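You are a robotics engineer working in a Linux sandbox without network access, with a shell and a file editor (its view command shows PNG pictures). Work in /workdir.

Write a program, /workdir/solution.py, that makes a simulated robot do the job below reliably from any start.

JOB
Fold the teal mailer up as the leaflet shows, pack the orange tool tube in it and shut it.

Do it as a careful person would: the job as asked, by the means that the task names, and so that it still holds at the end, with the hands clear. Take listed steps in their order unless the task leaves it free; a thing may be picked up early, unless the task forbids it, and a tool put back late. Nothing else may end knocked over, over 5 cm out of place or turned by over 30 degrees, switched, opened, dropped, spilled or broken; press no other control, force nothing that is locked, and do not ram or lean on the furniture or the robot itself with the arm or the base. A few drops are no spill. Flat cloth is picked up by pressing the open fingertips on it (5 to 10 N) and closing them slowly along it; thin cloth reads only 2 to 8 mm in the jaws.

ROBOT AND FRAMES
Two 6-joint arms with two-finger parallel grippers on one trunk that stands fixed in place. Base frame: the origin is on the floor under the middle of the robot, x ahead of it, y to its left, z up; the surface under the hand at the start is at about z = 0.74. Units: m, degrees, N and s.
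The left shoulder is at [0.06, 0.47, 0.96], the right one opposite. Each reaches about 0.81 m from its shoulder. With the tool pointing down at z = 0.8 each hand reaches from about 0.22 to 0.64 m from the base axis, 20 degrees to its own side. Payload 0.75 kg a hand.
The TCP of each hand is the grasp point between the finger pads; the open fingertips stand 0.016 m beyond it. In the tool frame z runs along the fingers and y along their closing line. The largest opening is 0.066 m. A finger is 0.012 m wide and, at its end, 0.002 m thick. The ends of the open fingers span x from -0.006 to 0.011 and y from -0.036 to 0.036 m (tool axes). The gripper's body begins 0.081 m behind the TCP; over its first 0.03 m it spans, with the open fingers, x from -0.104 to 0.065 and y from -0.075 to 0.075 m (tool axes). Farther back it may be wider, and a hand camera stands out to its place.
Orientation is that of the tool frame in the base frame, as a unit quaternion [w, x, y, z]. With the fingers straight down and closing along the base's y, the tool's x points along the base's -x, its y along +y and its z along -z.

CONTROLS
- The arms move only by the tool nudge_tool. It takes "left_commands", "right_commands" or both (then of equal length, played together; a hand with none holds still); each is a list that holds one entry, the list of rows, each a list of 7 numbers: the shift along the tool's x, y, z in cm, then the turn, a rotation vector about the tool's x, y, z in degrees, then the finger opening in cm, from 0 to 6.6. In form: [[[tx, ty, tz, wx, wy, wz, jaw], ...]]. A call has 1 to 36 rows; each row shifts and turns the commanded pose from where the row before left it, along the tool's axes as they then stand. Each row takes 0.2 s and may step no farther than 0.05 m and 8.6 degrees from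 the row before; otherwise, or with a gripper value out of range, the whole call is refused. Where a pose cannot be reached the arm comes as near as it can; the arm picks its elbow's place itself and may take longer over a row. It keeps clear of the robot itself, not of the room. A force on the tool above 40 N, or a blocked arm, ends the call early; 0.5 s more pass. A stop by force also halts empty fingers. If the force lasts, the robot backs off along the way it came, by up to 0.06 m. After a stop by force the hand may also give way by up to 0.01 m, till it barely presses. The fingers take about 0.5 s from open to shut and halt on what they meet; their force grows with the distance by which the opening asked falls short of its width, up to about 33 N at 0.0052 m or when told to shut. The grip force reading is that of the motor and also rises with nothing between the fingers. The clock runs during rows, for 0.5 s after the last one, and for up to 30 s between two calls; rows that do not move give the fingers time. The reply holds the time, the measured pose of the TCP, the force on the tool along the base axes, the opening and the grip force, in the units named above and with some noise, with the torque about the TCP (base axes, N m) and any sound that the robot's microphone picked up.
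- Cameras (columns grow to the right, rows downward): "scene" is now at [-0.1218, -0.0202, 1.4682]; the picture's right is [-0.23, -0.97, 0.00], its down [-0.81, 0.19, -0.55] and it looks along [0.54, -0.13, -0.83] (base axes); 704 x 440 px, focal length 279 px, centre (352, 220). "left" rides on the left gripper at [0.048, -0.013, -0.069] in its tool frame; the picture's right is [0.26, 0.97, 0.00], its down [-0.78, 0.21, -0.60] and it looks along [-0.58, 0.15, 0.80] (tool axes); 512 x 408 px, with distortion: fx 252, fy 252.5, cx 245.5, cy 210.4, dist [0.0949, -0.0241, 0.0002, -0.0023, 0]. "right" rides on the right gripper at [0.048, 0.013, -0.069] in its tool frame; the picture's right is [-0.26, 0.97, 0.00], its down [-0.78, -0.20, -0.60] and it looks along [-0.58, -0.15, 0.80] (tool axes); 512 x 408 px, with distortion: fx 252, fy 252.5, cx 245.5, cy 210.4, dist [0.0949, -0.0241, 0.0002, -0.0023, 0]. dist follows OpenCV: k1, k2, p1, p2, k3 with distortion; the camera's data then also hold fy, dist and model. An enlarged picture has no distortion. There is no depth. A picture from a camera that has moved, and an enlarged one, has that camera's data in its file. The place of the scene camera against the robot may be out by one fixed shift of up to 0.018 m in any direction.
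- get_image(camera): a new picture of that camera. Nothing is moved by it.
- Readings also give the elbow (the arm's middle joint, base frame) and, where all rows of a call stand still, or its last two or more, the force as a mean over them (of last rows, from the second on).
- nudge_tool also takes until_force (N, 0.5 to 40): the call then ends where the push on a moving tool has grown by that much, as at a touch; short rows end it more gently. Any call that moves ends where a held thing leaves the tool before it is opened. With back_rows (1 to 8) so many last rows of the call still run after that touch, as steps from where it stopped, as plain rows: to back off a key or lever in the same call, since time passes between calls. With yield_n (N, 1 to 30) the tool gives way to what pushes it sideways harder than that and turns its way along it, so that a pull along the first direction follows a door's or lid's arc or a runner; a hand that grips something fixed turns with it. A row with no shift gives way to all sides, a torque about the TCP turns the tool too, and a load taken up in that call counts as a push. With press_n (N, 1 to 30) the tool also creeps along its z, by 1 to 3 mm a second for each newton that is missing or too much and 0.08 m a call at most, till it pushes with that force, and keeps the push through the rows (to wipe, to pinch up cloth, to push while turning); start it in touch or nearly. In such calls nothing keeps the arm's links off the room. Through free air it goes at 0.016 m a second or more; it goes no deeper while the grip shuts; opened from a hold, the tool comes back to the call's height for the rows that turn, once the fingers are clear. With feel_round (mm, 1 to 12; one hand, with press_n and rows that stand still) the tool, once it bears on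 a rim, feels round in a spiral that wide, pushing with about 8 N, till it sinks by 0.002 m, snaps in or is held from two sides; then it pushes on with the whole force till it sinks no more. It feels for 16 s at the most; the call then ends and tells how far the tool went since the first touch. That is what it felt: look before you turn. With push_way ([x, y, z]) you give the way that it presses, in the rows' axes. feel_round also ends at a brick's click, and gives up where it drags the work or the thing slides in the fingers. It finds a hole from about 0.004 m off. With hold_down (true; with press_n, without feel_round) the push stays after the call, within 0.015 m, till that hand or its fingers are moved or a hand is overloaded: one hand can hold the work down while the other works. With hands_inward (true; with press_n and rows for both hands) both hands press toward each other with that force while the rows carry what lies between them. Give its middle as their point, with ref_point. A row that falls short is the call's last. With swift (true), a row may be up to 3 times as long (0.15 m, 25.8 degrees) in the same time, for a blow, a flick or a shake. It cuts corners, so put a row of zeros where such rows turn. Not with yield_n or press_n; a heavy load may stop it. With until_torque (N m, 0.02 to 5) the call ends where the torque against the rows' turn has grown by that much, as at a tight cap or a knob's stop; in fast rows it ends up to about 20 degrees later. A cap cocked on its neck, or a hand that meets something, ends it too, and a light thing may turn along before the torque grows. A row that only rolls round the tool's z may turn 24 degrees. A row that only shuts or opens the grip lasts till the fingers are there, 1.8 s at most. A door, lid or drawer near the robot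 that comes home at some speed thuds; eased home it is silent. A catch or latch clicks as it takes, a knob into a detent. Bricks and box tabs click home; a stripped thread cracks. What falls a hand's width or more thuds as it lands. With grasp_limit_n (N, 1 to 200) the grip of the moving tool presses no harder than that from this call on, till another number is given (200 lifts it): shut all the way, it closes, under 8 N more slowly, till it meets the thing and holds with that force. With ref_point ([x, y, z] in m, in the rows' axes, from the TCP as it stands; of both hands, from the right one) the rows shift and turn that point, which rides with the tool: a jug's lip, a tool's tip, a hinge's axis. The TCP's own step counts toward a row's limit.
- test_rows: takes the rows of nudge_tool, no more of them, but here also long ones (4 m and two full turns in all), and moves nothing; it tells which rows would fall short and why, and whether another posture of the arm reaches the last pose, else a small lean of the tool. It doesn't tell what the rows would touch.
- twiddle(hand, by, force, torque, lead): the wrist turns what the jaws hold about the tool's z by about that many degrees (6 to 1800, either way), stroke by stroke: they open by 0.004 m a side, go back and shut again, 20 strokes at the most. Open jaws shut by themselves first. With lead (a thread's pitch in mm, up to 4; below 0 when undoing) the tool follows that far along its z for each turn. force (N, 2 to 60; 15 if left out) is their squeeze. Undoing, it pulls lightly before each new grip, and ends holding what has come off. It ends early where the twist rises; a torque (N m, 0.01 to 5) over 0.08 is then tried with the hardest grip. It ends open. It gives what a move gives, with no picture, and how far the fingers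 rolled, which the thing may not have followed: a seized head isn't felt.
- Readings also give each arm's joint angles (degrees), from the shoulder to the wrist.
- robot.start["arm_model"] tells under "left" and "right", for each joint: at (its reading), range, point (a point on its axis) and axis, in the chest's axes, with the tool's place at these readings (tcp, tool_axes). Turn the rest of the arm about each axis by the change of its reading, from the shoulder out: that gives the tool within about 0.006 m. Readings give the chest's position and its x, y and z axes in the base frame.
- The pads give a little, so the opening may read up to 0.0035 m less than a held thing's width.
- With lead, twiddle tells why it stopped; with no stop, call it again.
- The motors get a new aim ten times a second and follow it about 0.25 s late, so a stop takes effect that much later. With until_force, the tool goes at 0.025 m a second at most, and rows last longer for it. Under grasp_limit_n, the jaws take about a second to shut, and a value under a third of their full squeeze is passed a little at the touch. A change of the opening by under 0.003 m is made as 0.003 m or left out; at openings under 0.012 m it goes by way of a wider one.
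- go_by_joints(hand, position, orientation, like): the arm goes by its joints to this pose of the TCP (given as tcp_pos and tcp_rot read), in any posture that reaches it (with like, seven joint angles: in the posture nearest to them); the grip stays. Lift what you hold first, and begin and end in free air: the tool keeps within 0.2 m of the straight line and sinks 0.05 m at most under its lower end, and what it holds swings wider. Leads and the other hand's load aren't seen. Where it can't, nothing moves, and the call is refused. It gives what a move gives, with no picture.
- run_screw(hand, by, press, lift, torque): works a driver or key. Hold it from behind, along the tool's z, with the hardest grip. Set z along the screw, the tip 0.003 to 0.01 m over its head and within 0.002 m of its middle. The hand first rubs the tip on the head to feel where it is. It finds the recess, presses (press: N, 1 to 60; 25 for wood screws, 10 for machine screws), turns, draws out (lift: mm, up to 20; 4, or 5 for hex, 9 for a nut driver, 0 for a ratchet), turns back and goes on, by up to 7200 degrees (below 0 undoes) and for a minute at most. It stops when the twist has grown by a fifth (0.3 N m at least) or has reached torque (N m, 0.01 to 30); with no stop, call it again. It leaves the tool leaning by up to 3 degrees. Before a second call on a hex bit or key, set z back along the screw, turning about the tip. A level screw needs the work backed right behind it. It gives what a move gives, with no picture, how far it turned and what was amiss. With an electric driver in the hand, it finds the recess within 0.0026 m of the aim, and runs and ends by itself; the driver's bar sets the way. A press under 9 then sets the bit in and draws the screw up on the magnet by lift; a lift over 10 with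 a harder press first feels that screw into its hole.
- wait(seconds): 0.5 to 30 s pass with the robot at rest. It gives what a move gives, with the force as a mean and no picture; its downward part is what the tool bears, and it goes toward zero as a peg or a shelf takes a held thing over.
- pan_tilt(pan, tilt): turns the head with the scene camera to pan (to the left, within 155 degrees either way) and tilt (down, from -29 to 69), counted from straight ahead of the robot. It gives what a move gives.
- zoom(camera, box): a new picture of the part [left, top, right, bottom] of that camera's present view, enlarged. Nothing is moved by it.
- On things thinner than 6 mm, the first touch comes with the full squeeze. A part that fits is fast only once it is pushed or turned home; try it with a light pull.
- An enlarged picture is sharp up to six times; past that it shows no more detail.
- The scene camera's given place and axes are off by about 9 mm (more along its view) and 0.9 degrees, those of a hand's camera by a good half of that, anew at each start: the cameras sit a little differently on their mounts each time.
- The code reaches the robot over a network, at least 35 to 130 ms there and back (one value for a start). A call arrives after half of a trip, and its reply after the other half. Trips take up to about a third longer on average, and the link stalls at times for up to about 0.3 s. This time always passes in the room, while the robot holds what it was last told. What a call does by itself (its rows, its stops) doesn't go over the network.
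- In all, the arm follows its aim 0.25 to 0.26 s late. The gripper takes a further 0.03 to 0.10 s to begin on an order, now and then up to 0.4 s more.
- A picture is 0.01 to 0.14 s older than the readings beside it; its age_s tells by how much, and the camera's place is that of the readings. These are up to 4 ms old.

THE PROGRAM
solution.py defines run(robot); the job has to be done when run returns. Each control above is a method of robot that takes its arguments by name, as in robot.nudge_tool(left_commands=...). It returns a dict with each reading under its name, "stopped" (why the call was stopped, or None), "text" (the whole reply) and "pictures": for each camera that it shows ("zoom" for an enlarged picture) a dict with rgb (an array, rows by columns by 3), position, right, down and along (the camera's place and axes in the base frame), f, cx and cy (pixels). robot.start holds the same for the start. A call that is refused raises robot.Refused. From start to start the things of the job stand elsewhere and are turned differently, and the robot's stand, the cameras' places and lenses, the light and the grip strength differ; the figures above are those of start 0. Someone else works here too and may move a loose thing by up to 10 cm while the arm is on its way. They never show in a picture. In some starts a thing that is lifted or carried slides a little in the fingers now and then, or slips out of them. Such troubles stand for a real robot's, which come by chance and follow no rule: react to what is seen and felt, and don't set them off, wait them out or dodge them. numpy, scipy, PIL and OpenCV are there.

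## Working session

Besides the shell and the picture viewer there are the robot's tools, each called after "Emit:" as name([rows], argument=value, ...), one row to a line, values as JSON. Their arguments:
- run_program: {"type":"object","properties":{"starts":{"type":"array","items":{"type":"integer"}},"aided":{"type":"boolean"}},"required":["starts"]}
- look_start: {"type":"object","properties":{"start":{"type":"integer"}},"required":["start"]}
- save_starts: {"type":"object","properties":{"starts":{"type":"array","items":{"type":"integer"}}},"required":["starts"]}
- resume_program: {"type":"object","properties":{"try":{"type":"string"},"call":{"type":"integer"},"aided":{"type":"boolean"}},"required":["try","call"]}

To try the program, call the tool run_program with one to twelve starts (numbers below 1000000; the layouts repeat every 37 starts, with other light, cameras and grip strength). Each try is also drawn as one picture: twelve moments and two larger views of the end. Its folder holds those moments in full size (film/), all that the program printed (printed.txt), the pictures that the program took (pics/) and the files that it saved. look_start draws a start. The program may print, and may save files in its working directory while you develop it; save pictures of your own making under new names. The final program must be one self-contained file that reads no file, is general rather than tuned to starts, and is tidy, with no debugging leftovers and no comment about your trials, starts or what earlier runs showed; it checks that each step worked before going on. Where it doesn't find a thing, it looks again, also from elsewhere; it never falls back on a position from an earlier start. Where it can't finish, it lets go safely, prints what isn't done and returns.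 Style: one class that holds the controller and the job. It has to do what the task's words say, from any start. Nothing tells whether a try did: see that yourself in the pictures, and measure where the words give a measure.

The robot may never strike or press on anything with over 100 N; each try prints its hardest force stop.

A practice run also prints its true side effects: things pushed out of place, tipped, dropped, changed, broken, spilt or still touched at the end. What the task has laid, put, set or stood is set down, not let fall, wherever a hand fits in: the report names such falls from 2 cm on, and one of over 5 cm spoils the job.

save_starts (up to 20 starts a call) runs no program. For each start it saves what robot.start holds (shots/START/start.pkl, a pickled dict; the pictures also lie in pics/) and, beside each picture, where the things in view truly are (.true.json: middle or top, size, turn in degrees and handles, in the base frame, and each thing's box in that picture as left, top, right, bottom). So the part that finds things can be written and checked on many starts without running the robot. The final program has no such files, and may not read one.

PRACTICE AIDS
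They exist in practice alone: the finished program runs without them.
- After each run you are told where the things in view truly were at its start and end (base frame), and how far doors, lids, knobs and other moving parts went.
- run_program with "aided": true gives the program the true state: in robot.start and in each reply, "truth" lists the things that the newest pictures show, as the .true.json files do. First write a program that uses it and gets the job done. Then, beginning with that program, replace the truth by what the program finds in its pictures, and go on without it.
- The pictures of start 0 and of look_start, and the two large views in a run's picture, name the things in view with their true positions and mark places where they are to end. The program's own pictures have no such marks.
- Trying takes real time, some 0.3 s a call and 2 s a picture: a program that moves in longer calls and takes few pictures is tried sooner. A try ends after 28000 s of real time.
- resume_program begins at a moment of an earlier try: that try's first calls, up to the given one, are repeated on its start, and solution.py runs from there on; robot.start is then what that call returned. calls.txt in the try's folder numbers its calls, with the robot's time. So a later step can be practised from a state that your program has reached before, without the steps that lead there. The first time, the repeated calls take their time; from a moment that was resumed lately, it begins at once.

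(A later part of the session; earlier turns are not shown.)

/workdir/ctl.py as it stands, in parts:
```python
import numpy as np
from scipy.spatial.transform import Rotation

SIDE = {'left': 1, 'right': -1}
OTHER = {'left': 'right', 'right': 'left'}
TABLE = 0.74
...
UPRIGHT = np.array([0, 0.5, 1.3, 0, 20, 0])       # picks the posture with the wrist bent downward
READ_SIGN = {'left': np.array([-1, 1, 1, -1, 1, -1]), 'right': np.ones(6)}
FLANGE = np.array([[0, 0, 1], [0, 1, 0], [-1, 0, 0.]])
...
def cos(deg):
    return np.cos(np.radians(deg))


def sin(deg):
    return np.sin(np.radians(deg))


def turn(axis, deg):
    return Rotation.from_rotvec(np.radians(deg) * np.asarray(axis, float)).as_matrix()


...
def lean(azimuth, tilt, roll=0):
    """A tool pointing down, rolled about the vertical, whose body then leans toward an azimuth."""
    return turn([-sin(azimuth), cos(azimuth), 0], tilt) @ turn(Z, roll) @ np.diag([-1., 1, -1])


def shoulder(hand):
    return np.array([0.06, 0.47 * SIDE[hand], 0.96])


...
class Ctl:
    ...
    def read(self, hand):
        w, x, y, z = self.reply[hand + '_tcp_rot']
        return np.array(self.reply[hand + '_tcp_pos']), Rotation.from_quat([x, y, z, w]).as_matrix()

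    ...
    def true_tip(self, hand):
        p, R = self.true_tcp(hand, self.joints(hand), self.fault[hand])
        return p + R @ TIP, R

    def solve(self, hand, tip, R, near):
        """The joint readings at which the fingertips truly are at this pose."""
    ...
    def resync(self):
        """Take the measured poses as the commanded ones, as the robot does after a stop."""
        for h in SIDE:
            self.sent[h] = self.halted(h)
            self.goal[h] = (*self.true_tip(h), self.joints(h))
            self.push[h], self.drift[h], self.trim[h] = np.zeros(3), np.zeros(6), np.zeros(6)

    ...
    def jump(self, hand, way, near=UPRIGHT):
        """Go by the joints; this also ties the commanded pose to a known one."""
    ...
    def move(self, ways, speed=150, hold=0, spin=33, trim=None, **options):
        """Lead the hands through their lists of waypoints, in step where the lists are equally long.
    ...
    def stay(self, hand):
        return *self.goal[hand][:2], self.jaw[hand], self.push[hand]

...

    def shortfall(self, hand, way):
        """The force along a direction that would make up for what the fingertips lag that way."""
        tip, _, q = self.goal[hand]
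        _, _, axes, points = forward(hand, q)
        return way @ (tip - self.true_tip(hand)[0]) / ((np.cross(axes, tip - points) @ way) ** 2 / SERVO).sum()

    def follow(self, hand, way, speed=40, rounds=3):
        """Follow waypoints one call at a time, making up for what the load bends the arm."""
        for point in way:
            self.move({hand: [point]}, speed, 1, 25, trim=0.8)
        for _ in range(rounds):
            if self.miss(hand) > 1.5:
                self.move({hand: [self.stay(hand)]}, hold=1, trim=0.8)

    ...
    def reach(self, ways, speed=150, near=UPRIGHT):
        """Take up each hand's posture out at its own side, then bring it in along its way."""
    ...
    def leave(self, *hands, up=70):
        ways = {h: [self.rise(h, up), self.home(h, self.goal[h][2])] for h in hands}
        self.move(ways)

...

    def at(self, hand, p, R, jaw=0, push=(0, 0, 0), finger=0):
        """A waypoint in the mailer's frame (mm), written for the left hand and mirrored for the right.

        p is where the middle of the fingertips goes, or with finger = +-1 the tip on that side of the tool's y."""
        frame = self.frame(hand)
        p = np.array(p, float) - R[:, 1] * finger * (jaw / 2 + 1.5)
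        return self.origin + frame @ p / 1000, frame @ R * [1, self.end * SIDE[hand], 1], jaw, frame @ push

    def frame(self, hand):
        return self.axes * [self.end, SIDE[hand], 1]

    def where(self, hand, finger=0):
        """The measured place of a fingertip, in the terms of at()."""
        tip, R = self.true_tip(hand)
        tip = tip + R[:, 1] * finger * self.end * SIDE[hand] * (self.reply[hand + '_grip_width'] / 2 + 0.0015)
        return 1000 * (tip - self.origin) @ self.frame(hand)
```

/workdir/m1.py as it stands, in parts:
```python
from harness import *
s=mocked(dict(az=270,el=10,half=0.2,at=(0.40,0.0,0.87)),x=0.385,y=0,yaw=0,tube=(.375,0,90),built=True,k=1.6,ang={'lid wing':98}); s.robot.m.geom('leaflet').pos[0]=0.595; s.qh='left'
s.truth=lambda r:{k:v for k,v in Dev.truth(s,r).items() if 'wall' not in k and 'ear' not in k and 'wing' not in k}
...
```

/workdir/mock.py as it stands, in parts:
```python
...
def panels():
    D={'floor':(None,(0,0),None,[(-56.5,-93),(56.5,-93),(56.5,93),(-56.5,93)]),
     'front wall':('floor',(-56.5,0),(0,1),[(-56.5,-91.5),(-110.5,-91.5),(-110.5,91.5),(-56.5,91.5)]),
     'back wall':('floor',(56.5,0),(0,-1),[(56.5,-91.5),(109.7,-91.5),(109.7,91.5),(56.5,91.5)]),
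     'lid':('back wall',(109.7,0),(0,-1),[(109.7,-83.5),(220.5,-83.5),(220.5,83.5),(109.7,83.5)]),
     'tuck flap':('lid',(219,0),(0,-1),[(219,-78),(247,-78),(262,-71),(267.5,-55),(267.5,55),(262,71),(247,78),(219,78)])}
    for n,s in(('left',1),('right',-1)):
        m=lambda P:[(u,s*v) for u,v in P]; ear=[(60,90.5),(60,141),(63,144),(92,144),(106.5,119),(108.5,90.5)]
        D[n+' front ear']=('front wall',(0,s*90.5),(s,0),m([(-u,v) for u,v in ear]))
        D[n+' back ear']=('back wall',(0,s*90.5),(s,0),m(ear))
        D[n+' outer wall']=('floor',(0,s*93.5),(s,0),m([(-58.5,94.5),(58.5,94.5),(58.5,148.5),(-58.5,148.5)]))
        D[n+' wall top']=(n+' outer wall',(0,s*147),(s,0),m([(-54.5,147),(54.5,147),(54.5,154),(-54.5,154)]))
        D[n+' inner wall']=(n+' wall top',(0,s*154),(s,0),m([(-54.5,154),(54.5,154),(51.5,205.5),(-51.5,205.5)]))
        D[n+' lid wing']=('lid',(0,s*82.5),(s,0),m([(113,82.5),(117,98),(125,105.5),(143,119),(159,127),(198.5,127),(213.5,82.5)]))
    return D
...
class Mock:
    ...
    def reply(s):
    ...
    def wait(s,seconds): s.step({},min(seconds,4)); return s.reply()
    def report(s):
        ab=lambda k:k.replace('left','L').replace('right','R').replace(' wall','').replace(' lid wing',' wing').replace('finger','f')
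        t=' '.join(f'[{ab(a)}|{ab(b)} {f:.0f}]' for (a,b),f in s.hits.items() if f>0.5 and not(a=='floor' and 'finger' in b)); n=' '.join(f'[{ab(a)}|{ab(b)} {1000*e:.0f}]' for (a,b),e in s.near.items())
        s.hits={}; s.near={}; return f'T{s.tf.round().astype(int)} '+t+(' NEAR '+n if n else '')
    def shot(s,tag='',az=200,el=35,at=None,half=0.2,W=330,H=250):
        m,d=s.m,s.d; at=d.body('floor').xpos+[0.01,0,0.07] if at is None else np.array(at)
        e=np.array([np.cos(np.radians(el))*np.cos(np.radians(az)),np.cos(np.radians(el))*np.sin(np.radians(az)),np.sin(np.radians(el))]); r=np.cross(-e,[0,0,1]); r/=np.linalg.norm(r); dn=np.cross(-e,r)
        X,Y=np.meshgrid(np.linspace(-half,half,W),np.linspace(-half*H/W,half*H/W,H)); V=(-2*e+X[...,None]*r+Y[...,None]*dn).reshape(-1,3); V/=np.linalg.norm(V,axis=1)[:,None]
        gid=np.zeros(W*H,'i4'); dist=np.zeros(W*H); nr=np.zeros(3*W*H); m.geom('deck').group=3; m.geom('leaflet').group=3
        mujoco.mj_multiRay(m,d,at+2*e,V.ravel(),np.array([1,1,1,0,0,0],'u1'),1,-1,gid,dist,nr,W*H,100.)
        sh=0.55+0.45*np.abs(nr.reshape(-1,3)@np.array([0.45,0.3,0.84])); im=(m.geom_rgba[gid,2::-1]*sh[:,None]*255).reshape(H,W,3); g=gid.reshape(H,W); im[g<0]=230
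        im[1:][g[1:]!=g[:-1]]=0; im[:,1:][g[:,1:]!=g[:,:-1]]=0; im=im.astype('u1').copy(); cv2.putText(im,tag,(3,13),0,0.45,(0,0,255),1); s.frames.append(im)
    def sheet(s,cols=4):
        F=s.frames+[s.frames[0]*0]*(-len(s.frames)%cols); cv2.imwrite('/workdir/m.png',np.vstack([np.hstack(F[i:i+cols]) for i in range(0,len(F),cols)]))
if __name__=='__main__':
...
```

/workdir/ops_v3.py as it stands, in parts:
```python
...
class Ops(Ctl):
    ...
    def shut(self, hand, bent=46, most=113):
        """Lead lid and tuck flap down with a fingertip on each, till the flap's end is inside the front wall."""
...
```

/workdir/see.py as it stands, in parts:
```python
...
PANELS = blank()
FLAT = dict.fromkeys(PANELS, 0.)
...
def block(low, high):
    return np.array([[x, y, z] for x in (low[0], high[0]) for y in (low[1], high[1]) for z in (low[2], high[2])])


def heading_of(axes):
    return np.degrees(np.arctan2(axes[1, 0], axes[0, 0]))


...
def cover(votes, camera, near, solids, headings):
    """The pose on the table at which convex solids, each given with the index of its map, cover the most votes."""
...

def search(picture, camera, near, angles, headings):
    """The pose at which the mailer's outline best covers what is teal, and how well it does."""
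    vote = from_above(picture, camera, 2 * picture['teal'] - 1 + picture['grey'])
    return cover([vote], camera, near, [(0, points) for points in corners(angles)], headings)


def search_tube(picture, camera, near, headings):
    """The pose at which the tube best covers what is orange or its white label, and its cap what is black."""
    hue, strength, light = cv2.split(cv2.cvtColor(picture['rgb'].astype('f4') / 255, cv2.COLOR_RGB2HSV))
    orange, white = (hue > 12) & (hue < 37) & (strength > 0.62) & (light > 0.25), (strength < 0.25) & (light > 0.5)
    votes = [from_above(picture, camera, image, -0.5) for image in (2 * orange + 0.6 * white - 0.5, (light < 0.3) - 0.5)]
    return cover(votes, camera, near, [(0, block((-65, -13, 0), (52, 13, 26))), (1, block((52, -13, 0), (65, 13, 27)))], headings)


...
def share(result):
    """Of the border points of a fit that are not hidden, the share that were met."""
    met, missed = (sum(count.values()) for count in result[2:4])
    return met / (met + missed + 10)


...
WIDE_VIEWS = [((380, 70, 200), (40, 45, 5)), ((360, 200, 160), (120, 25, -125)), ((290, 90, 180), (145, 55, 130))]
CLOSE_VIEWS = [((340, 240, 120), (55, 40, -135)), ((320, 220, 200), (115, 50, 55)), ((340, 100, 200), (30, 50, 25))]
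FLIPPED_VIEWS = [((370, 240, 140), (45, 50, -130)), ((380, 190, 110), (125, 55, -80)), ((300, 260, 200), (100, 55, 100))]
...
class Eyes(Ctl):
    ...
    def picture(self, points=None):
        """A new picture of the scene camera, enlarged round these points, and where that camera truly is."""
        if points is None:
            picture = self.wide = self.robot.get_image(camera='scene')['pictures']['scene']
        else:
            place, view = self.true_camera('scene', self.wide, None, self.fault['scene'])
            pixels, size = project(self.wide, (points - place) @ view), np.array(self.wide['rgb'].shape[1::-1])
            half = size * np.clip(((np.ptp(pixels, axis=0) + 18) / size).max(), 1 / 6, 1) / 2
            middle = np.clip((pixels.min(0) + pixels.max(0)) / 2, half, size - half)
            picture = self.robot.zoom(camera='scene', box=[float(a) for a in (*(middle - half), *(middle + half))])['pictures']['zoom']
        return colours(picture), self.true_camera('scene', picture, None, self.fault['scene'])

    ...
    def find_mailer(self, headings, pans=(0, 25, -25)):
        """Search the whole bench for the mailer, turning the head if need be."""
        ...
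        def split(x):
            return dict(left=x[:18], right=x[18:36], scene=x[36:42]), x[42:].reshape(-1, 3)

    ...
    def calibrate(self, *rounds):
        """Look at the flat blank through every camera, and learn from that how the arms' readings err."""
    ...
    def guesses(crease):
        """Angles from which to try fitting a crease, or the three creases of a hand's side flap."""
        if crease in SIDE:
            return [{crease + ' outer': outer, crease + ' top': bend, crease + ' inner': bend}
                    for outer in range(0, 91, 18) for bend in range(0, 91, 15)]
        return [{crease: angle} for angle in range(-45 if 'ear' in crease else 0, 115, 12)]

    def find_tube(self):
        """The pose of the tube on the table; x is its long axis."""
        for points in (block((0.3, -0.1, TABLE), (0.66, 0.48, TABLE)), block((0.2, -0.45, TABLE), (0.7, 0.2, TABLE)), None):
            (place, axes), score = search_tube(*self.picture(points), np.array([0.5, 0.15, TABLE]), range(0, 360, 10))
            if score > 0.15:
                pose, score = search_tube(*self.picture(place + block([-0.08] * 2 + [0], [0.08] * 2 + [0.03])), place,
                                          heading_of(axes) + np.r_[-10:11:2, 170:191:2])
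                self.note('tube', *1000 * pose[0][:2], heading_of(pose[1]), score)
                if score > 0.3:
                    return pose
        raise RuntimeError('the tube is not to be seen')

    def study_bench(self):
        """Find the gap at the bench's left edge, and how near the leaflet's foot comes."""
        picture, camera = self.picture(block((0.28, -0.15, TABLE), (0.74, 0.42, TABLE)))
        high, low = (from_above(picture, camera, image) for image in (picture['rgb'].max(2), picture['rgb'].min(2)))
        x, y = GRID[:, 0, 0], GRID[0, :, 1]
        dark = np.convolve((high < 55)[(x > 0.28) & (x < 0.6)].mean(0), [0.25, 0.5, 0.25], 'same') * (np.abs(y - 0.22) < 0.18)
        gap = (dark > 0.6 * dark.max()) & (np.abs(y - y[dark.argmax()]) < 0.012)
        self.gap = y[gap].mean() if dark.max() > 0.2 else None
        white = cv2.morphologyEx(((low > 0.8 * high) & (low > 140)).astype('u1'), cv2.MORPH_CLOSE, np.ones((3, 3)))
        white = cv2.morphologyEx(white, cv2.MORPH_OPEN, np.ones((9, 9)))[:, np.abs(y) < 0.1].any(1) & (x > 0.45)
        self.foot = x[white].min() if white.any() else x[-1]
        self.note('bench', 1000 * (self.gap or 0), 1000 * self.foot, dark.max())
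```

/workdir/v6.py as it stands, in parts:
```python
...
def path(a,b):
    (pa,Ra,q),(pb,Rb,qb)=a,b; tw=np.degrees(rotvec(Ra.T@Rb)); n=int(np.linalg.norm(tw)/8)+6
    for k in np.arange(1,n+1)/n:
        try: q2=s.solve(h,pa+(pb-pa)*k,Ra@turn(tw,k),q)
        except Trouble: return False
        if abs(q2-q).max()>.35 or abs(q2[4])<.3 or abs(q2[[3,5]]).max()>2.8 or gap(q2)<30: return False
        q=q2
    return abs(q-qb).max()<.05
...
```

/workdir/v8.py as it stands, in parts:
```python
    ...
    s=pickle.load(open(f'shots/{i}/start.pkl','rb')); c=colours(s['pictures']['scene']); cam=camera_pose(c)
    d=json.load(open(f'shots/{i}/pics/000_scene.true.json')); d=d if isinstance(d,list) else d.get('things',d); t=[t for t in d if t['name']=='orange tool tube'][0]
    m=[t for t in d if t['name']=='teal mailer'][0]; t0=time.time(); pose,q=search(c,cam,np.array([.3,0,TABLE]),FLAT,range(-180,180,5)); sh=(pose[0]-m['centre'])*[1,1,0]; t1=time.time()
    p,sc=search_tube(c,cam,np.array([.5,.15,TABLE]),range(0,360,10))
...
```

```bash
cd /workdir && python - <<'E'
s=open('ctl.py').read()
s=s.replace('''    def at(self, hand, p, R, jaw=0, push=(0, 0, 0), finger=0):''','''    def at(self, hand, p, R, jaw=0, push=(0, 0, 0), finger=0, pose=None):''')
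s=s.replace('''        frame = self.frame(hand)
        p = np.array(p, float) - R[:, 1] * finger * (jaw / 2 + 1.5)
        return self.origin + frame @ p / 1000, frame @ R * [1, self.end * SIDE[hand], 1], jaw, frame @ push

    def frame(self, hand):
        return self.axes * [self.end, SIDE[hand], 1]
''','''        origin, axes = pose or (self.origin, self.axes)
        frame = axes * [self.end, SIDE[hand], 1]
        p = np.array(p, float) - R[:, 1] * finger * (jaw / 2 + 1.5)
        return origin + frame @ p / 1000, frame @ R * [1, self.end * SIDE[hand], 1], jaw, frame @ push
''')
s=s.replace('''        tip = tip + R[:, 1] * finger * self.end * SIDE[hand] * (self.reply[hand + '_grip_width'] / 2 + 0.0015)
        return 1000 * (tip - self.origin) @ self.frame(hand)''','''        across = R[:, 1] * finger * self.end * SIDE[hand] * (self.width(hand) / 2 + 1.5)
        return (1000 * (tip - self.origin) + across) @ self.axes * [self.end, SIDE[hand], 1]''')
a,b=s.index('    def shortfall('),s.index('    def follow(')
s=s[:a]+'''    def width(self, hand):
        return 1000 * self.reply[hand + '_grip_width']

    def within_reach(self, hand, way, near=UPRIGHT):
        """Whether the hand can follow a way without stretching the arm or coming to a joint's end."""
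        joints = [near]
        try:
            for point in way:
                joints.append(self.solve(hand, *point[:2], joints[-1]))
        except RuntimeError:
            return False
        joints = np.degrees(joints[1:])
        return joints[:, 2].min() > 35 and np.abs(joints[:, 3:]).max() < 165 and np.abs(np.diff(joints, axis=0)).max() < 110

'''+s[b:]
open('ctl.py','w').write(s)

e=open('see.py').read()
e=e.replace('''def search_tube(picture, camera, near, headings):''','''def search_tube(picture, camera, near, headings, lifted=0):''')
e=e.replace('''    return cover(votes, camera, near, [(0, block((-65, -13, 0), (52, 13, 26))), (1, block((52, -13, 0), (65, 13, 27)))], headings)''',
'''    body, cap = block((-65, -13, 0), (52, 13, 26)) + lifted * Z, block((52, -13, 0), (65, 13, 27)) + lifted * Z
    return cover(votes, camera, near, [(0, body), (1, cap)], headings)''')
e=e.replace("for angle in range(-45 if 'ear' in crease else 0, 115, 12)]","for angle in range(-45 if 'ear' in crease else 0, 150 if 'wall' in crease else 115, 12)]")
a,b=e.index('    def find_tube('),e.index('    def study_bench(')
e=e[:a]+'''    def spot_tube(self, near, lifted=0):
        """The pose of the tube (x is its long axis) if it is near this place, and so many mm above the table; else None."""
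        picture, camera = self.picture(near + lifted / 1000 * Z + block((-0.08, -0.08, 0), (0.08, 0.08, 0.03)))
        (_, axes), _ = search_tube(picture, camera, near, range(0, 360, 12), lifted)
        pose, score = search_tube(picture, camera, near, heading_of(axes) + np.arange(-8, 9, 2), lifted)
        self.note('tube', *1000 * pose[0][:2], heading_of(pose[1]), 100 * score)
        return pose if score > 0.3 and np.linalg.norm(pose[0] - near) < 0.04 else None

    def find_tube(self):
        """Look for the tube where it was last, then all over the bench."""
        self.tube = self.tube and self.spot_tube(self.tube[0])
        for low, high in (((0.3, -0.08), (0.66, 0.3)), ((0.3, 0.15), (0.66, 0.55)), ((0.2, -0.35), (0.6, 0.1)), ((0.2, -0.6), (0.8, 0.6))):
            if not self.tube:
                bench = block((*low, TABLE), (*high, TABLE))
                self.tube = self.spot_tube(search_tube(*self.picture(bench), bench.mean(0), range(0, 360, 12))[0][0])
        if not self.tube:
            raise RuntimeError('the tube is not to be seen')

'''+e[b:]
e=e.replace("self.gap = y[gap].mean() if dark.max() > 0.2 else None","self.gap = y[gap].mean() if dark.max() > 0.2 else 0.27")
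e=e.replace("1000 * (self.gap or 0)","1000 * self.gap").replace("dark.max())\n","100 * dark.max())\n")
open('see.py','w').write(e)
E
cat > ops.py <<'E'
from see import *

ENDS = {'back': 1, 'front': -1}


class Ops(Eyes):
    # --------------------------------------------------- holding and sliding

    def approach(self, ways, **options):
        """Bring hands near the mailer, and make sure that it is still where it was."""
        origin, axes = self.origin, self.axes
        self.reach(ways, **options)
        self.look()
        if np.linalg.norm(self.origin - origin) > 0.008 or abs(heading_of(axes.T @ self.axes)) > 4:
            raise RuntimeError('the mailer has been moved')

    def hold_down(self, spots, force=16):
        """Set closed fingertips on the card and press it to the table."""
        way = lambda h, up, push=0: self.at(h, spots[h][0] + up * Z, spots[h][1], 0, -push * Z)
        self.approach({h: [way(h, 87), way(h, 60)] for h in spots})
        self.move({h: [way(h, 11)] for h in spots}, 100, 1)
        self.move({h: [way(h, 0), way(h, 0, force)] for h in spots}, 30, 2)

    def hold(self, hand, spot, leaning, force=16):
        self.hold_down({hand: (spot, lean(*leaning))}, force)
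        self.look()

    def let_go(self, *hands):
        self.move({h: [self.rise(h, 1), self.rise(h, 10)] for h in hands}, 40)
        self.leave(*hands)

    def back_off(self):
        """Ease all pressure, open the jaws a little and draw the hands back along their fingers, then home."""
        self.resync()
        for hand in sorted(SIDE, key=lambda h: -abs(self.where(h)[1])):
            tip, R, q = self.goal[hand]
            if np.linalg.norm(tip - self.home(hand, q)[0]) > 0.04:
                jaw = min(self.width(hand) + 12, 66) if self.width(hand) > 1 else 0
                try:
                    self.move({hand: [(tip + 0.002 * Z, R, jaw, 0 * Z), (tip + 0.01 * Z - 0.06 * R[:, 2], R, jaw, 0 * Z)]}, 50)
                    self.leave(hand, up=60)
                except (RuntimeError, self.robot.Refused):
                    self.jump(hand, self.home(hand, REST))

    def slide(self, x, y):
        """Drag the mailer square to the robot at this place, with a hand on each side."""
        start, heading = self.origin, heading_of(self.axes)
        poses = [(start + k * (2 - k) * ([x, y, TABLE] - start), turn(Z, (1 - k) * heading)) for k in np.linspace(0, 1, 7)]
        spots, ways = {}, {}
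        for hand in SIDE:
            if self.angles[hand + ' outer'] > 15:
                places = [(-5, 90, 57)] if self.latched(hand) else [(-15, 55, 3)]
            elif self.angles['back wall'] > 15:
                places = [(0, 170, 3), (35, 170, 3), (-35, 170, 3)]
            else:
                places = [(0, 115, 3), (40, 115, 3), (-40, 115, 3), (80, 115, 3), (170, 100, 3), (170, 60, 3)]
            for place, leaning in product(places, ((90, 20, 90), (110, 32, 90), (90, 8, 90), (130, 40, 110))):
                way = [self.at(hand, place, lean(*leaning), 0, -7 * Z, pose=pose) for pose in poses]
                if min(point[0][0] for point in way) > 0.285 and self.within_reach(hand, way):
                    spots[hand], ways[hand] = (place, lean(*leaning)), way[1:]
                    break
            else:
                raise RuntimeError(f'the {hand} hand finds no hold on the mailer')
        self.hold_down(spots, 7)
        self.origin, self.axes = poses[-1]
        self.move(ways, 50, 2)
        for _ in range(3):
            self.note('slid', *self.where('left'), *self.where('right'))
            if max(map(self.miss, SIDE)) < 4:
                break
            self.move({h: [self.stay(h)] for h in SIDE}, hold=2, trim=0.9)
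        self.let_go(*SIDE)

    def pry(self, hand, hinge, length, top, R, near=UPRIGHT):
        """Push the lower finger against a flat panel's outer edge and carry that edge up by friction."""
        finger = np.sign(R[1, 1])

        def spot(r, z, inward=0, down=0):
            return self.at(hand, (hinge[0], hinge[1] + r, z), R, 66, (0, -inward, -down), finger)

        self.reach({hand: [spot(length + 10, 80), spot(length + 9, 10)]}, near=near)
        self.move({hand: [spot(length + 7, 2), spot(length + 6, -2, 0, 3)]}, 30, 2)
        z = self.where(hand, finger)[2]
        self.move({hand: [spot(length - 1.5, z - 0.8, 4, 1), spot(length - 1.5, z - 0.8, 9)]}, 20, 2)
        r = self.where(hand, finger)[1] - hinge[1] - 1.5
        self.note('pry', z, r + 1.5 - length, shot=1)
        arc = [(a, np.interp(a, [20, 50], [9, 3])) for a in (4, 9, 14, 20, *np.linspace(28, top, 4))]
        self.move({hand: [spot(r * cos(a) + 1.5 * sin(a), z + 1.5 + r * sin(a) - 1.5 * cos(a), f * cos(a), f * sin(a))
                          for a, f in arc]}, 30, 5)
        self.note('pried', shot=1)
        self.move({hand: [spot((r + 12) * cos(top), (r + 12) * sin(top)), spot(length + 15, 25)]}, 80)

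    # ------------------------------------------------------ the end walls

    def fork(self, hand, wall, r, v, behind, jaw=66, push=(0, 0, 0), lag=0):
        """The outer fingertip behind the wall at that angle, the hand reaching in from the side."""
        rise, swing = (np.interp(wall, (0, 20, 45, 75, 115, 140), row) for row in (
            (34, 28, 10, 0, 0, -5), (0, 3, 22, 30, 31, 32)))
        F = turn(-Y, wall)
        R = turn(-Y, wall - lag) @ turn(X, rise) @ turn(Z, -swing) @ lean(90, 90)
        return self.at(hand, np.array([56.5, 0, 1.5]) + F @ [r, v, -behind], R, jaw, F @ push, finger=1)

    def fold_wall(self, end):
        self.end = ENDS[end]
        self.hold('right', *(((-16, 10, 3), (0, 0, -168)) if end == 'back' else ((14, 22, 3), (40, 4, -3))))
        self.raise_wall('left', end + ' wall', f'left {end} ear')
        self.tip_wall('left')
        self.press_wall('right', end + ' wall')

    def raise_wall(self, hand, wall, ear):
        """Pry the ear up, lift the wall by it, then get a finger behind the wall itself and grip it."""
        way = lambda a, v, behind=2, r=42, jaw=66: self.fork(hand, a, r, v, behind, jaw, lag=min(a / 4, 5, 16 - a / 3))
        first = np.clip(self.angles[wall] - 8 + 1.1 * min(self.angles[ear], 0), 9, 55)
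        if self.angles[wall] > 15:
            self.reach({hand: [way(first, 200, -50, 90), way(first, 165)]}, near=-UPRIGHT)
        else:
            if self.angles[ear] < 9:
                self.pry(hand, (78, 90.5), 53.5, 36, lean(90, 15))
                self.leave(hand, up=30)
                self.look(ear)
                if self.angles[ear] < 7:
                    raise RuntimeError(f'the {ear} did not come up')
            self.reach({hand: [way(0, 200, -60, 38), way(0, 165, -14, 38)]}, near=-UPRIGHT)
            self.move({hand: [way(0, 145, -5, 38), way(0, 120, -2, 38), way(0, 89, -1, 38)]}, 50, 1)
            self.note('under', *self.where(hand, 1), shot=1)
            self.move({hand: [way(a, 88, r=38) for a in (10, 20, 30, 42)]}, 25, 3)
            self.note('up', *self.where(hand, 1), shot=1)
            self.move({hand: [way(20, 92)]}, 30)
        self.move({hand: [way(first, 96), way(first, 76)]}, 30, 1)
        self.note('in', *self.where(hand, 1), shot=1)
        arc = ((25, 76), (40, 76, 2, 42, 55), (55, 76, 2, 43, 32), (62, 76, 2, 43, 12))
        self.follow(hand, [way(*a) for a in arc if a[0] > first], rounds=2)
        self.note('arc', *self.where(hand, 1), shot=1)
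        self.move({hand: [way(62, 76, 3, 43, 0)]}, hold=3, trim=0)
        self.note('grip', *self.where(hand), self.width(hand), shot=1)
        if self.width(hand) < 1:
            raise RuntimeError(f'the {wall} is not in the jaws')

    def tip_wall(self, hand):
        """Lead the gripped wall past the upright; the push toward its crease keeps the floor on the table."""
        def way(a):
            down, lag, drive = (np.interp(a, (55, 80, 100, 140), row) for row in ((2, 18, 20, 10), (-5, -8, -4, 8), (1, 4, 6, 10)))
            return self.fork(hand, a, 43, 77, 1.5, 0, (-down, 0, drive), lag)

        holder = OTHER[hand]
        self.move({hand: [way(70), way(82)]}, 20, 1, 20)
        self.move({holder: [self.rise(holder, 1), self.rise(holder, 10)]}, 40)
        tip, R, _ = self.goal[holder]
        self.move({holder: [(tip + self.axes @ step, R, 0, 0 * Z) for step in ([-0.02, 0, 0.07], [-0.03, 0.18 * SIDE[holder], 0.1])]})
        self.leave(holder, up=10)
        self.note('alone', *self.where(hand), shot=1)
        self.move({hand: [way(a) for a in (95, 108, 122, 135)]}, 20, 1, 20)
        self.note('tipped', *self.where(hand), self.width(hand))

    def press_wall(self, hand, wall, most=145.5):
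        """Take the tipped wall over from the other hand and press it so far that it springs back to upright."""
        def way(a, force=0, gap=0):
            return self.at(hand, np.array([56.5, 0, 1.5]) + turn(-Y, a) @ [43, 5, -2 - gap], R, 0, -force * Z)

        other, R, force, dwell = OTHER[hand], lean(65, 20), 14, 0
        away = [self.fork(other, 135, 43, 77, 8, 16, lag=7), self.fork(other, 135, 85, 155, 8, 16, lag=7)]
        self.look(wall)
        if self.angles[wall] < 115:
            raise RuntimeError(f'the {wall} has slipped from the jaws')
        self.reach({hand: [self.at(hand, (50, 170, 150), R), self.at(hand, (45, 5, 80), R), way(133, 0, 14)]})
        self.move({hand: [way(134), way(137, force)]}, 30, 1)
        self.move({other: away}, 80)
        self.leave(other, up=30)
        for _ in range(9):
            self.move({hand: [way(most + 3, force)]}, 25, 4)
            self.look(wall)
            short = most - self.angles[wall]
            self.note('pressed', force, short, *self.where(hand))
            dwell += short < 2
            if dwell == 3 or short > 25:
                break
            force = np.clip(force + 0.9 * np.clip(short, -4, 5), 9, 27)
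        self.move({hand: [way(140, 6), way(120, 2), way(100), way(85), way(80, 0, 10)]}, 30)
        self.angles[wall] = 88
        self.move({hand: [self.at(hand, (85, 60, 70), R), self.at(hand, (85, 190, 130), R)]})
        self.leave(hand, up=10)

    def nudge_wall(self, end, to):
        """Push a standing wall in or out to an angle; the crease's friction keeps part of that."""
        hand, now = 'left', self.angles[end + ' wall']
        R, side = turn(-Y, 84) @ turn(Z, -33) @ lean(90, 90), np.sign(to - now)

        def way(wall, v, r=40, push=0):
            F = turn(-Y, wall)
            return self.at(hand, np.array([56.5, 0, 1.5]) + F @ [r, v, -3 * side], R, 0, F @ Z * push * side)

        self.hold('right', (-12, 22, 3), (140, 7, 183))
        self.end, clear = ENDS[end], now - 24 * side
        self.reach({hand: [way(clear, 200, 125), way(clear, 140, 80)]}, near=-UPRIGHT)
        self.move({hand: [way(clear, 72)]}, 80)
        self.move({hand: [way(to, 72, push=3)]}, 30, 8)
        self.note('pushed', *self.where(hand), shot=1)
        self.move({hand: [way(now - 12 * side, 72)]}, 15)
        self.move({hand: [way(clear, 72), way(clear, 150, 85)]}, 80)
        self.leave(hand, up=30)
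        self.let_go('right')

    def fold_ear(self, hand, end):
        """Sweep the ear inward with one finger, low down so that its wall stays put, then pinch it to the wall."""
        def way(n, v, jaw, r=24, wall=84, push=(0, 0, 0)):
            F = turn(-Y, wall)
            R = turn(-Y, 85) @ turn(Z, -32) @ lean(90, 90)
            return self.at(hand, np.array([56.5, 0, 1.5]) + F @ [r, v, n], R, jaw, F @ push, -1)

        self.hold(OTHER[hand], (-12, 22, 3), (140, 7, 183))
        self.end, ear = ENDS[end], min(self.angles[f'{hand} {end} ear'], 0)
        back = 53 * sin(ear) - 14
        self.reach({hand: [way(0, 200, 0, 130), way(back, 180, 0, 80)]}, near=-UPRIGHT)
        self.move({hand: [way(back, 170, 0, 55), way(back, 90 + 38 * cos(ear), 0)]}, 100, 1)
        for a in ((back / 2, 130, 0), (4, 133, 14), (19, 127, 30), (29, 115, 42), (32, 100, 46), (30, 86, 44, 25), (22, 75, 36, 26)):
            self.move({hand: [way(*a)]}, 35, 1)
            self.note('sweep', shot=a[0] in (19, 32, 22))
        self.move({hand: [way(3, 75, 0, 26, 89, (0, -3, 0))]}, hold=3)
        self.note('pinched', *self.where(hand), self.width(hand), shot=1)
        self.move({hand: [way(22, 74, 36, 25, 89), way(26, 100, 36, 25, 89), way(24, 160, 36, 75)]}, 60)
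        self.leave(hand, up=30)
        self.let_go(OTHER[hand])

    # ----------------------------------------------------- the side walls

    @staticmethod
    def astride(tilt, pitch):
        """The tool across a side wall, leaning outward, its camera bracket toward the front."""
        return lean(90, tilt) @ turn(Y, pitch) @ turn(Z, 180)

    def roller(self, hand, outer, bend, r, push, s=42, tilt=None, jaw=None):
        """One fingertip on the side flap's last panel and the other behind its outer wall, at these crease angles."""
        way = lambda a: np.array([0, cos(a), sin(a)])
        hinge = np.array([-26, 93.5, 1.5])
        inner = hinge + 53.5 * way(outer) + 7 * way(outer + bend / 2) + s * way(outer + bend) - 2 * way(outer + bend + 90)
        if tilt is None:
            span = inner - (hinge + r * way(outer) - 2 * way(outer + 90))
            tilt, jaw = np.degrees(np.arctan2(span[2], -span[1])), np.linalg.norm(span) - 1.5
        return self.at(hand, inner, self.astride(max(tilt, 4), 10), jaw, (0, *push), finger=1)

    def latched(self, hand):
        return self.angles[hand + ' outer'] > 82 and self.angles[hand + ' top'] + self.angles[hand + ' inner'] > 160

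    def fold_side(self, hand):
        self.hold(OTHER[hand], (-10, 30, 3), (131, 24, 89))
        if self.angles[hand + ' outer'] < 25:
            self.raise_side(hand)
        self.roll_side(hand)
        self.latch_side(hand)
        self.let_go(OTHER[hand])

    def raise_side(self, hand):
        """Pry the flap's end up, reach under it and stand the outer wall up."""
        flat = lambda v, z: self.at(hand, (-10, v, z), self.astride(57, 0), 66, finger=-1)

        def way(a, tilt, gap=0, r=42):
            p = np.array([-10, 93.5, 1.5]) + turn(X, a) @ [0, r, -2.5 - gap]
            return self.at(hand, p, self.astride(tilt, 0), 66, finger=-1)

        self.pry(hand, (0, 150), 56.5, 55, self.astride(15, 0), -UPRIGHT)
        self.move({hand: [flat(235, 40)]}, 80)
        self.look(hand)
        if self.angles[hand + ' top'] + self.angles[hand + ' inner'] + 2 * self.angles[hand + ' outer'] < 7:
            raise RuntimeError(f'the {hand} flap did not come up')
        self.move({hand: [flat(222, 6)]}, 80)
        self.move({hand: [flat(205, 3), flat(190, 4), flat(170, 10), flat(150, 14), flat(135, 14)]}, 40, 1)
        self.note('under', *self.where(hand, -1), shot=1)
        self.move({hand: [way(45, 50), way(65, 44), way(84, 36)]}, 40, 5)
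        self.note('up', *self.where(hand, -1), shot=1)
        self.move({hand: [way(60, 40), way(40, 44), way(40, 44, 6), way(40, 50, 18, 125)]}, 80)
        self.note('free', shot=1)

    def roll_side(self, hand):
        """Roll the flap over the ears and down inside them."""
        way = lambda *a, **k: self.roller(hand, *a, **k)
        self.move({hand: [way(25, 16, 0, (0, 0), s=75, tilt=60, jaw=50), way(31, 16, 0, (0, 0), s=40, tilt=64, jaw=50)]}, 80)
        for a in ((58, 28, 0, (-2, 0)), (74, 48, 0, (-3, -1))):
            self.move({hand: [way(*a, s=40, tilt=64, jaw=52)]}, 40, 1, 20)
            self.note('roll', *a[:2], *self.where(hand, 1), shot=a[0] > 60)
        for a in ((85, 75, 44, (-5, -2)), (87, 110, 38, (-5, -4)), (87, 140, 25, (-5, -4)), (88, 158, 17, (-4, -1))):
            self.move({hand: [way(*a)]}, 30, 1, 20)
            self.note('roll', *a[:2], *self.where(hand, 1), shot=1)

    def latch_side(self, hand):
        """Pinch the doubled wall, so that its tabs stand over their slots, then press its top till they click in."""
        def way(z, push=0, jaw=0, u=-26, v=90, tilt=4):
            return self.at(hand, (u, v, z), self.astride(tilt, 10), jaw, push * Z)

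        for z in (19, 21, 23):
            self.move({hand: [way(z, 2)]}, 30, 3)
            self.note('pinch', *self.where(hand), self.width(hand), shot=1)
            if self.width(hand) < 11.5:
                break
        self.move({hand: [way(z - 2, -6), way(z - 6, -22)]}, 20, 4, grasp_limit_n=10)
        self.note('shear', *self.where(hand), self.width(hand), shot=1)
        self.move({hand: [way(z - 6, -6), way(z - 6, 0, 26)]}, hold=1, grasp_limit_n=200)
        top = lambda z, push=0: way(z, push, 0, -15, 87.5, 8)
        self.move({hand: [way(70, 0, 26), top(68)]}, 80, 1)
        self.note('open', shot=1)
        self.move({hand: [top(57, -4), top(56, -18)]}, 30, 4)
        self.note('seated', *self.where(hand), shot=1)
        self.move({hand: [top(57), top(75)]}, 50)
        self.leave(hand, up=30)

    # ------------------------------------------------------------ the tube

    def take_tube(self, hand, R):
        """Grip the tube across its middle."""
        place = self.tube[0]
        way = lambda back, jaw: (place + 0.011 * Z - back / 1000 * R[:, 2], R, jaw, 0 * Z)
        self.reach({hand: [way(110, 56), way(60, 56)]})
        seen = self.spot_tube(place)
        if not seen or np.linalg.norm(seen[0] - place) > 0.012:
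            raise RuntimeError('the tube has been moved')
        self.move({hand: [way(0, 56)]}, 60, 1)
        self.move({hand: [way(0, 0)]}, hold=4)
        self.note('took', self.width(hand), shot=1)

    def carry(self, hand, way, speed=100):
        for point in way:
            if self.width(hand) < 20:
                raise RuntimeError('the tube is not in the jaws')
            self.move({hand: [point]}, speed, 1)

    def park_tube(self):
        """Carry the tube, just above the bench, out of the blank's way; the right hand passes it on if need be."""
        (place, axes), along = self.tube, heading_of(self.tube[1])
        leanings = sorted(product(range(0, 56, 5), (0, 8, -8, 15, -15)), key=lambda a: a[0] + 2 * abs(a[1]))
        for hand, goal in (('left', self.parking), ('right', np.array([0.38, 0.02, TABLE]))):
            for (pitch, side), azimuth, swing in product(leanings, (along, along + 180), (30, 0, 60, -30)):
                R = turn(axes[:, 0], side) @ lean(azimuth, pitch, azimuth + 180 * (pitch > 20))
                point = lambda p, z, share=0: (p + z / 1000 * Z, turn(Z, share * swing * SIDE[hand]) @ R, 0, 0 * Z)
                way = [point(place, 36), point(np.minimum(place, [0.45, 1, 1]), 36), point(goal, 36, 1), point(goal, 18, 1)]
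                if cos(azimuth) < 0.3 and self.within_reach(hand, [point(place, 11), *way]):
                    self.take_tube(hand, R)
                    self.carry(hand, way)
                    self.carry(hand, [point(goal, 10, 1)], 30)
                    self.tube = goal, axes
                    tip, R, _ = self.goal[hand]
                    self.move({hand: [(tip, R, 45, 0 * Z), (tip, R, 45, 0 * Z), (tip - 0.04 * R[:, 2], R, 45, 0 * Z)]}, 80)
                    return self.leave(hand, up=40)
        raise RuntimeError('the tube is out of reach')

    def pack_tube(self):
        """Lay the tube across the box, having seen how it sits in the jaws."""
        hand, R = 'left', lean(170, 12, -90)
        way = lambda u, v, z, jaw=0: self.at(hand, (u, v, z), R, jaw)
        self.take_tube(hand, lean(0, 0, heading_of(self.tube[1]) % 180 - 180))
        self.carry(hand, [self.rise(hand, 15), way(-30, 290, 40), way(-35, 230, 90), way(-25, 0, 90)])
        tip = self.true_tip(hand)[0]
        seen = self.spot_tube(np.array([*tip[:2], TABLE]), 1000 * (tip[2] - TABLE) - 11)
        self.look()
        v = np.clip(1000 * (tip - seen[0]) @ self.axes[:, 1], -35, 35) if seen else 0
        self.note('offset', v)
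        self.carry(hand, [way(-20, v, 80), way(-9, v, 35)], 60)
        self.carry(hand, [way(-9, v, 14)], 30)
        self.tube = self.origin, self.axes
        self.note('down', *self.where(hand), shot=1)
        self.move({hand: [way(-9, v, 14, 33)]}, hold=2)
        self.move({hand: [way(-12, v, 65, 33), way(-30, 0, 100, 33), way(-40, 170, 130, 33)]}, 100)
        self.leave(hand, up=10)

    # ------------------------------------------------------------- the lid

    def fold_wing(self, hand):
        """With the lid's top in the other hand, sweep the wing forward with one finger and pinch it to the lid."""
        holder, R = OTHER[hand], turn(-Y, 90) @ turn(Z, -15) @ lean(90, 90)
        top = lambda v, z, jaw, push=0, u=57: self.at(holder, (u, v, z), lean(90, 30, 90), jaw, -push * Z)
        way = lambda n, out, jaw, z=122, push=0: self.at(hand, (56.5 - n, 82.5 + out, z), R, jaw, -push * Y, -1)
        self.approach({holder: [top(140, 250, 50), top(20, 232, 50)]})
        self.move({holder: [top(-15, 167, 50)]}, 80)
        self.move({holder: [top(-15, 167, 0)]}, hold=3)
        self.move({holder: [top(-15, 167, 0, 4, 66), top(-15, 166, 0, 9, 70)]}, hold=1)
        self.note('lid held', *self.where(holder), self.width(holder), shot=1)
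        self.reach({hand: [way(-18, 120, 0, 160), way(-20, 70, 0, 135)]}, near=-UPRIGHT)
        for n, out, jaw, push in ((-18, 34, 0, 0), (2, 34, 14, 0), (16, 28, 30, 2), (24, 17, 42, 3), (25, 4, 46, 4),
                                  (22, -10, 44, 5), (15, -20, 36, 5)):
            self.move({hand: [way(n, out, jaw, push=push)]}, 35, 1)
            self.note('wing', shot=n in (24, 15))
        self.move({hand: [way(-5, -24, 0, push=3)]}, hold=3)
        self.note('pinched', self.width(hand), shot=1)
        self.robot.wait(seconds=2)
        self.move({hand: [way(14, -22, 36), way(22, 10, 40, 124), way(20, 70, 40, 140)]}, 60)
        self.leave(hand, up=30)
        self.move({holder: [top(-15, 167, 0), top(-15, 167, 30), top(20, 232, 30), top(140, 250, 30)]}, 80)
        self.leave(holder, up=1)

    def shut_lid(self):
        way = lambda v, z, push=0: self.at('right', (-5, v, z), lean(95, 35, 90), 0, -push * Z)
        self.approach({'right': [way(180, 130), way(90, 75)]})
        self.move({'right': [way(90, 57), way(90, 57, 13)]}, 30, 2)
        self.look()
        self.fold_tuck('left')
        self.lead_lid('left')
        self.let_go('right')

    def fold_tuck(self, hand):
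        """Bend the tuck flap forward in the jaws; it must stay springy, for its push on the front wall keeps the lid shut."""
        def way(tuck, tool, jaw, push=0, gap=0, r=33):
            p = 109.3 * Z + r * along(tuck) + (2 + gap) * along(tuck - 90)
            return self.at(hand, p + [56.5, 20, 54.7], turn(-Y, tool) @ lean(90, 32, -90), jaw, -push * p / np.linalg.norm(p), 1)

        self.reach({hand: [self.at(hand, (50, 150, 250), lean(90, 32, -90), 40), way(0, 0, 40, gap=18, r=68)]})
        self.move({hand: [way(0, 0, 40, gap=18)]}, 80)
        self.move({hand: [way(0, 0, 0, gap=-1)]}, hold=3)
        self.note('grip', self.width(hand), shot=1)
        self.move({hand: [way(tuck, tool, 0, push) for tuck, tool, push in (
            (15, 20, 3), (40, 45, 8), (70, 65, 10), (90, 72, 12), (105, 76, 14))]}, 30, 8, 20)
        self.note('tuck', shot=1)
        self.move({hand: [way(55, 55, 0), way(50, 50, 24, gap=9), way(50, 50, 24, gap=9, r=70), way(15, 15, 0, r=70)]}, 50)
        self.note('bent', shot=1)

    def lead_lid(self, hand, bent=46, most=113):
        """Lead lid and tuck flap down with a fingertip on each, till the flap's end is inside the front wall."""
        hinge = np.array([56.5, -10, 54.7])

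        def pose(tilt):
            side = np.interp(tilt, (0, 22), (30, 8))
            return turn(-Y, tilt) @ lean(90, side, -90), 5.3 * sin(side) * along(tilt)

        def way(lid, tuck, push=0, gap=0, spare=0, r=35):
            tilt = np.clip(lid + tuck / 2 - 90, 0, 28)
            R, corner = pose(tilt)
            p = 109.3 * along(lid) + r * along(lid + tuck) + (1.5 + gap) * along(lid + tuck - 90)
            jaw = (p @ along(lid + 90) + 1.5) / cos(lid - tilt) - 1.4 + spare
            return self.at(hand, hinge + p + corner + 0.8 * along(tilt + 90), R, jaw, -push * p / np.linalg.norm(p), -1)

        self.move({hand: [way(0, bent - 25, gap=6, spare=20, r=66), way(0, bent - 18, gap=6, spare=20, r=40)]}, 60)
        for a in ((3, bent + 4, 1, 0, 14, 40), (6, 66, 2, 0, 12, 40), (8, 84, 4, 0, 10, 38), (8, 100, 4, 0, 5), (12, 108, 4),
                  (22, 108, 4), (33, 108, 4), (44, 110, 4), (54, most, 4), (61, most, 4), (67, most - 2, 4, 0, 0, 33),
                  (71, 109, 4, 0, 0, 30), (74, 106, 4, 0, 0, 25)):
            self.follow(hand, [way(*a)], rounds=0 if a[0] < 50 else 1)
            self.note('shut', *a[:2], self.width(hand), shot=a[0] in (8, 33) or a[0] > 50)
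        R, corner = pose(28)
        for a, force in ((76, 2), (84, 4), (90, 9)):
            p = hinge + 86 * along(a) + 2 * along(a - 90) + corner
            self.move({hand: [self.at(hand, p, R, 60, force * along(a + 90), 1)]}, 30, 1 if a < 90 else 10, trim=0.5)
            self.note('shut', a, shot=1)
        self.move({hand: [self.rise(hand, 1), self.rise(hand, 50)]}, 40)
        self.leave(hand)
E
cat > job.py <<'E'
from ops import *


class Job(Ops):
    def __init__(self, robot):
        self.robot, self.reply = robot, robot.start
        self.fault = dict(left=np.zeros(18), right=np.zeros(18), scene=np.zeros(6))
        self.sights, self.places, self.wide, self.pan = [], [], None, None
        self.jaw = {h: self.width(h) for h in SIDE}
        self.sent, self.goal, self.push, self.drift, self.trim = {}, {}, {}, {}, {}
        self.origin, self.axes, self.angles = np.array([0.3, 0, TABLE]), np.eye(3), dict(FLAT)
        self.end = 1      # -1 mirrors the waypoints from the back of the mailer to its front
        self.tube = self.gap = self.foot = self.parking = None
        self.calibrated = self.packed = False
        self.tries = Counter()
        self.resync()

    # ------------------------------------------------------------- the job

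    def survey(self):
        for hand in SIDE:
            self.jump(hand, self.home(hand, REST))
        self.find_mailer(range(-180, 180, 5))
        self.calibrate((WIDE_VIEWS, UPRIGHT))
        self.study_bench()
        self.parking = np.array([0.49, min(self.gap + 0.24, 0.41), TABLE])

    def refine(self):
        self.calibrate((WIDE_VIEWS + CLOSE_VIEWS, UPRIGHT), (FLIPPED_VIEWS, -UPRIGHT))
        self.calibrated = True

    def lane(self, edge, least):
        """The y nearest the middle at which a finger prying at this edge keeps off the gap in the bench."""
        return min((y for y in np.arange(max(least, -0.03), 0.1, 0.002) if not -0.016 < self.gap - y - edge < 0.025), key=abs)

    def placing(self, x, y, slack=1):
        """The step that slides the mailer to this place, or None if it lies there."""
        if (np.abs([*(self.origin[:2] - [x, y]), heading_of(self.axes)]) > slack * np.array([0.01, 0.006, 3])).any():
            return 'slide the mailer', lambda: self.slide(x, y), ()

    def next_step(self):
        """What to do next, going by the last look: its name, its action and the creases that it may move."""
        angles = self.angles
        if not self.packed:
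            self.find_tube()
            u, v, _ = np.abs(1000 * (self.tube[0] - self.origin) @ self.axes)
            self.packed = all(map(self.latched, SIDE)) and u < 45 and v < 30
            if not self.packed and np.linalg.norm(self.tube[0] - self.parking) > 0.03:
                return 'put the tube aside', self.park_tube, ()
        for end, x in (('back', np.clip(self.foot - 0.275, 0.28, 0.36)), ('front', 0.42)):
            if angles[end + ' wall'] < 72:
                return (self.placing(x, self.lane(0.144, -1)) or (not self.calibrated and ('measure the arms', self.refine, ()))
                        or (f'raise the {end} wall', lambda: self.fold_wall(end), (end + ' wall', f'left {end} ear', f'right {end} ear')))
        home = 0.385, self.lane(0.2065, self.gap - 0.27)
        for hand, end in product(SIDE, ENDS):
            wall, ear = end + ' wall', f'{hand} {end} ear'
            if angles[ear] < 80 and angles[hand + ' outer'] < 25:
                name = f'ease the {wall} for the {ear}'
                if not 79 < angles[wall] < 88.5 and self.tries[name] < 3:
                    to = 95 + 10 * self.tries[name] if angles[wall] < 84 else 78 - 12 * self.tries[name]
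                    return self.placing(*home, 1.5) or (name, lambda: self.nudge_wall(end, to), (wall,))
                return self.placing(*home, 1.5) or (f'fold the {ear}', lambda: self.fold_ear(hand, end), (ear,))
        for hand in SIDE:
            if not self.latched(hand):
                for end in ENDS:
                    name = f'bring the {end} wall upright'
                    if angles[end + ' wall'] < 83.5 and self.tries[name] < 2:
                        return name, lambda: self.nudge_wall(end, 97 + 10 * self.tries[name]), (end + ' wall',)
                return (self.placing(*home, 1 if hand == 'left' else 2)
                        or (f'fold the {hand} side', lambda: self.fold_side(hand), (hand,)))
        for hand in SIDE:
            if angles[hand + ' wing'] < 85 and angles['lid'] < 20:
                return self.placing(*home, 2.5) or (f'fold the {hand} wing', lambda: self.fold_wing(hand), (hand + ' wing',))
        if not self.packed:
            return self.placing(*home, 2.5) or ('pack the tube', self.pack_tube, ())
        if angles['lid'] < 84:
            return self.placing(*home, 2.5) or ('shut the lid', self.shut_lid, ('lid', 'tuck'))

    def work(self):
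        while step := self.next_step():
            name, act, creases = step
            self.tries[name] += 1
            self.note('STEP ' + name)
            if self.tries[name] > (16 if name == 'slide the mailer' else 5):
                raise RuntimeError(f'could not {name}')
            try:
                act()
            except (RuntimeError, self.robot.Refused) as trouble:
                print(f'While trying to {name}: {trouble}')
                self.back_off()
            self.end = 1
            self.look(*creases)
            self.note('DONE')


def run(robot):
    job = Job(robot)
    try:
        job.survey()
        job.work()
        print('The mailer is folded, packed and shut.')
    except (RuntimeError, robot.Refused) as trouble:
        print(f'The job is not finished: {trouble}.')
        job.back_off()
E
python - <<'E'
s=open('/workdir/ctl.py').read()
s=s.replace("import numpy as np\n","from collections import Counter\nfrom itertools import product\n\nimport numpy as np\n",1)
s=s.replace("READ_SIGN =","REST = np.radians([0, 0, 0, 0, 70, 0])\nREAD_SIGN =",1)
s=s.replace('''def shoulder(hand):''','''def along(deg):
    """The direction that leans so far from the upright toward the mailer's front."""
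    return np.array([-sin(deg), 0, cos(deg)])


def shoulder(hand):''',1)
open('/workdir/ctl.py','w').write(s)
s=open('/workdir/job.py').read()
s=s.replace("        (place, axes), along","XX")
open('/workdir/job.py','w').write(s)
s=open('/workdir/ops.py').read()
s=s.replace("(place, axes), along = self.tube","(place, axes), heading = self.tube").replace("(along, along + 180)","(heading, heading + 180)")
open('/workdir/ops.py','w').write(s)
E
cp harness.py harness_v1.py; cat > harness.py <<'E'
import sys,pickle,os,time,traceback; sys.path.insert(0,'/workdir')
import numpy as np
from job import *
import job,ops,see
np.set_printoptions(precision=3,suppress=True,linewidth=200)
ab=lambda k:''.join(w[0] for w in k.split())
def mine(n):
    n=n.replace('teal mailer ','')
    for a,b in(('outer wall','outer'),('wall top','top'),('inner wall','inner'),('lid wing','wing'),('tuck flap','tuck')): n=n.replace(a,b)
    return n
class Spy:
    """counts calls, keeps the last truth"""
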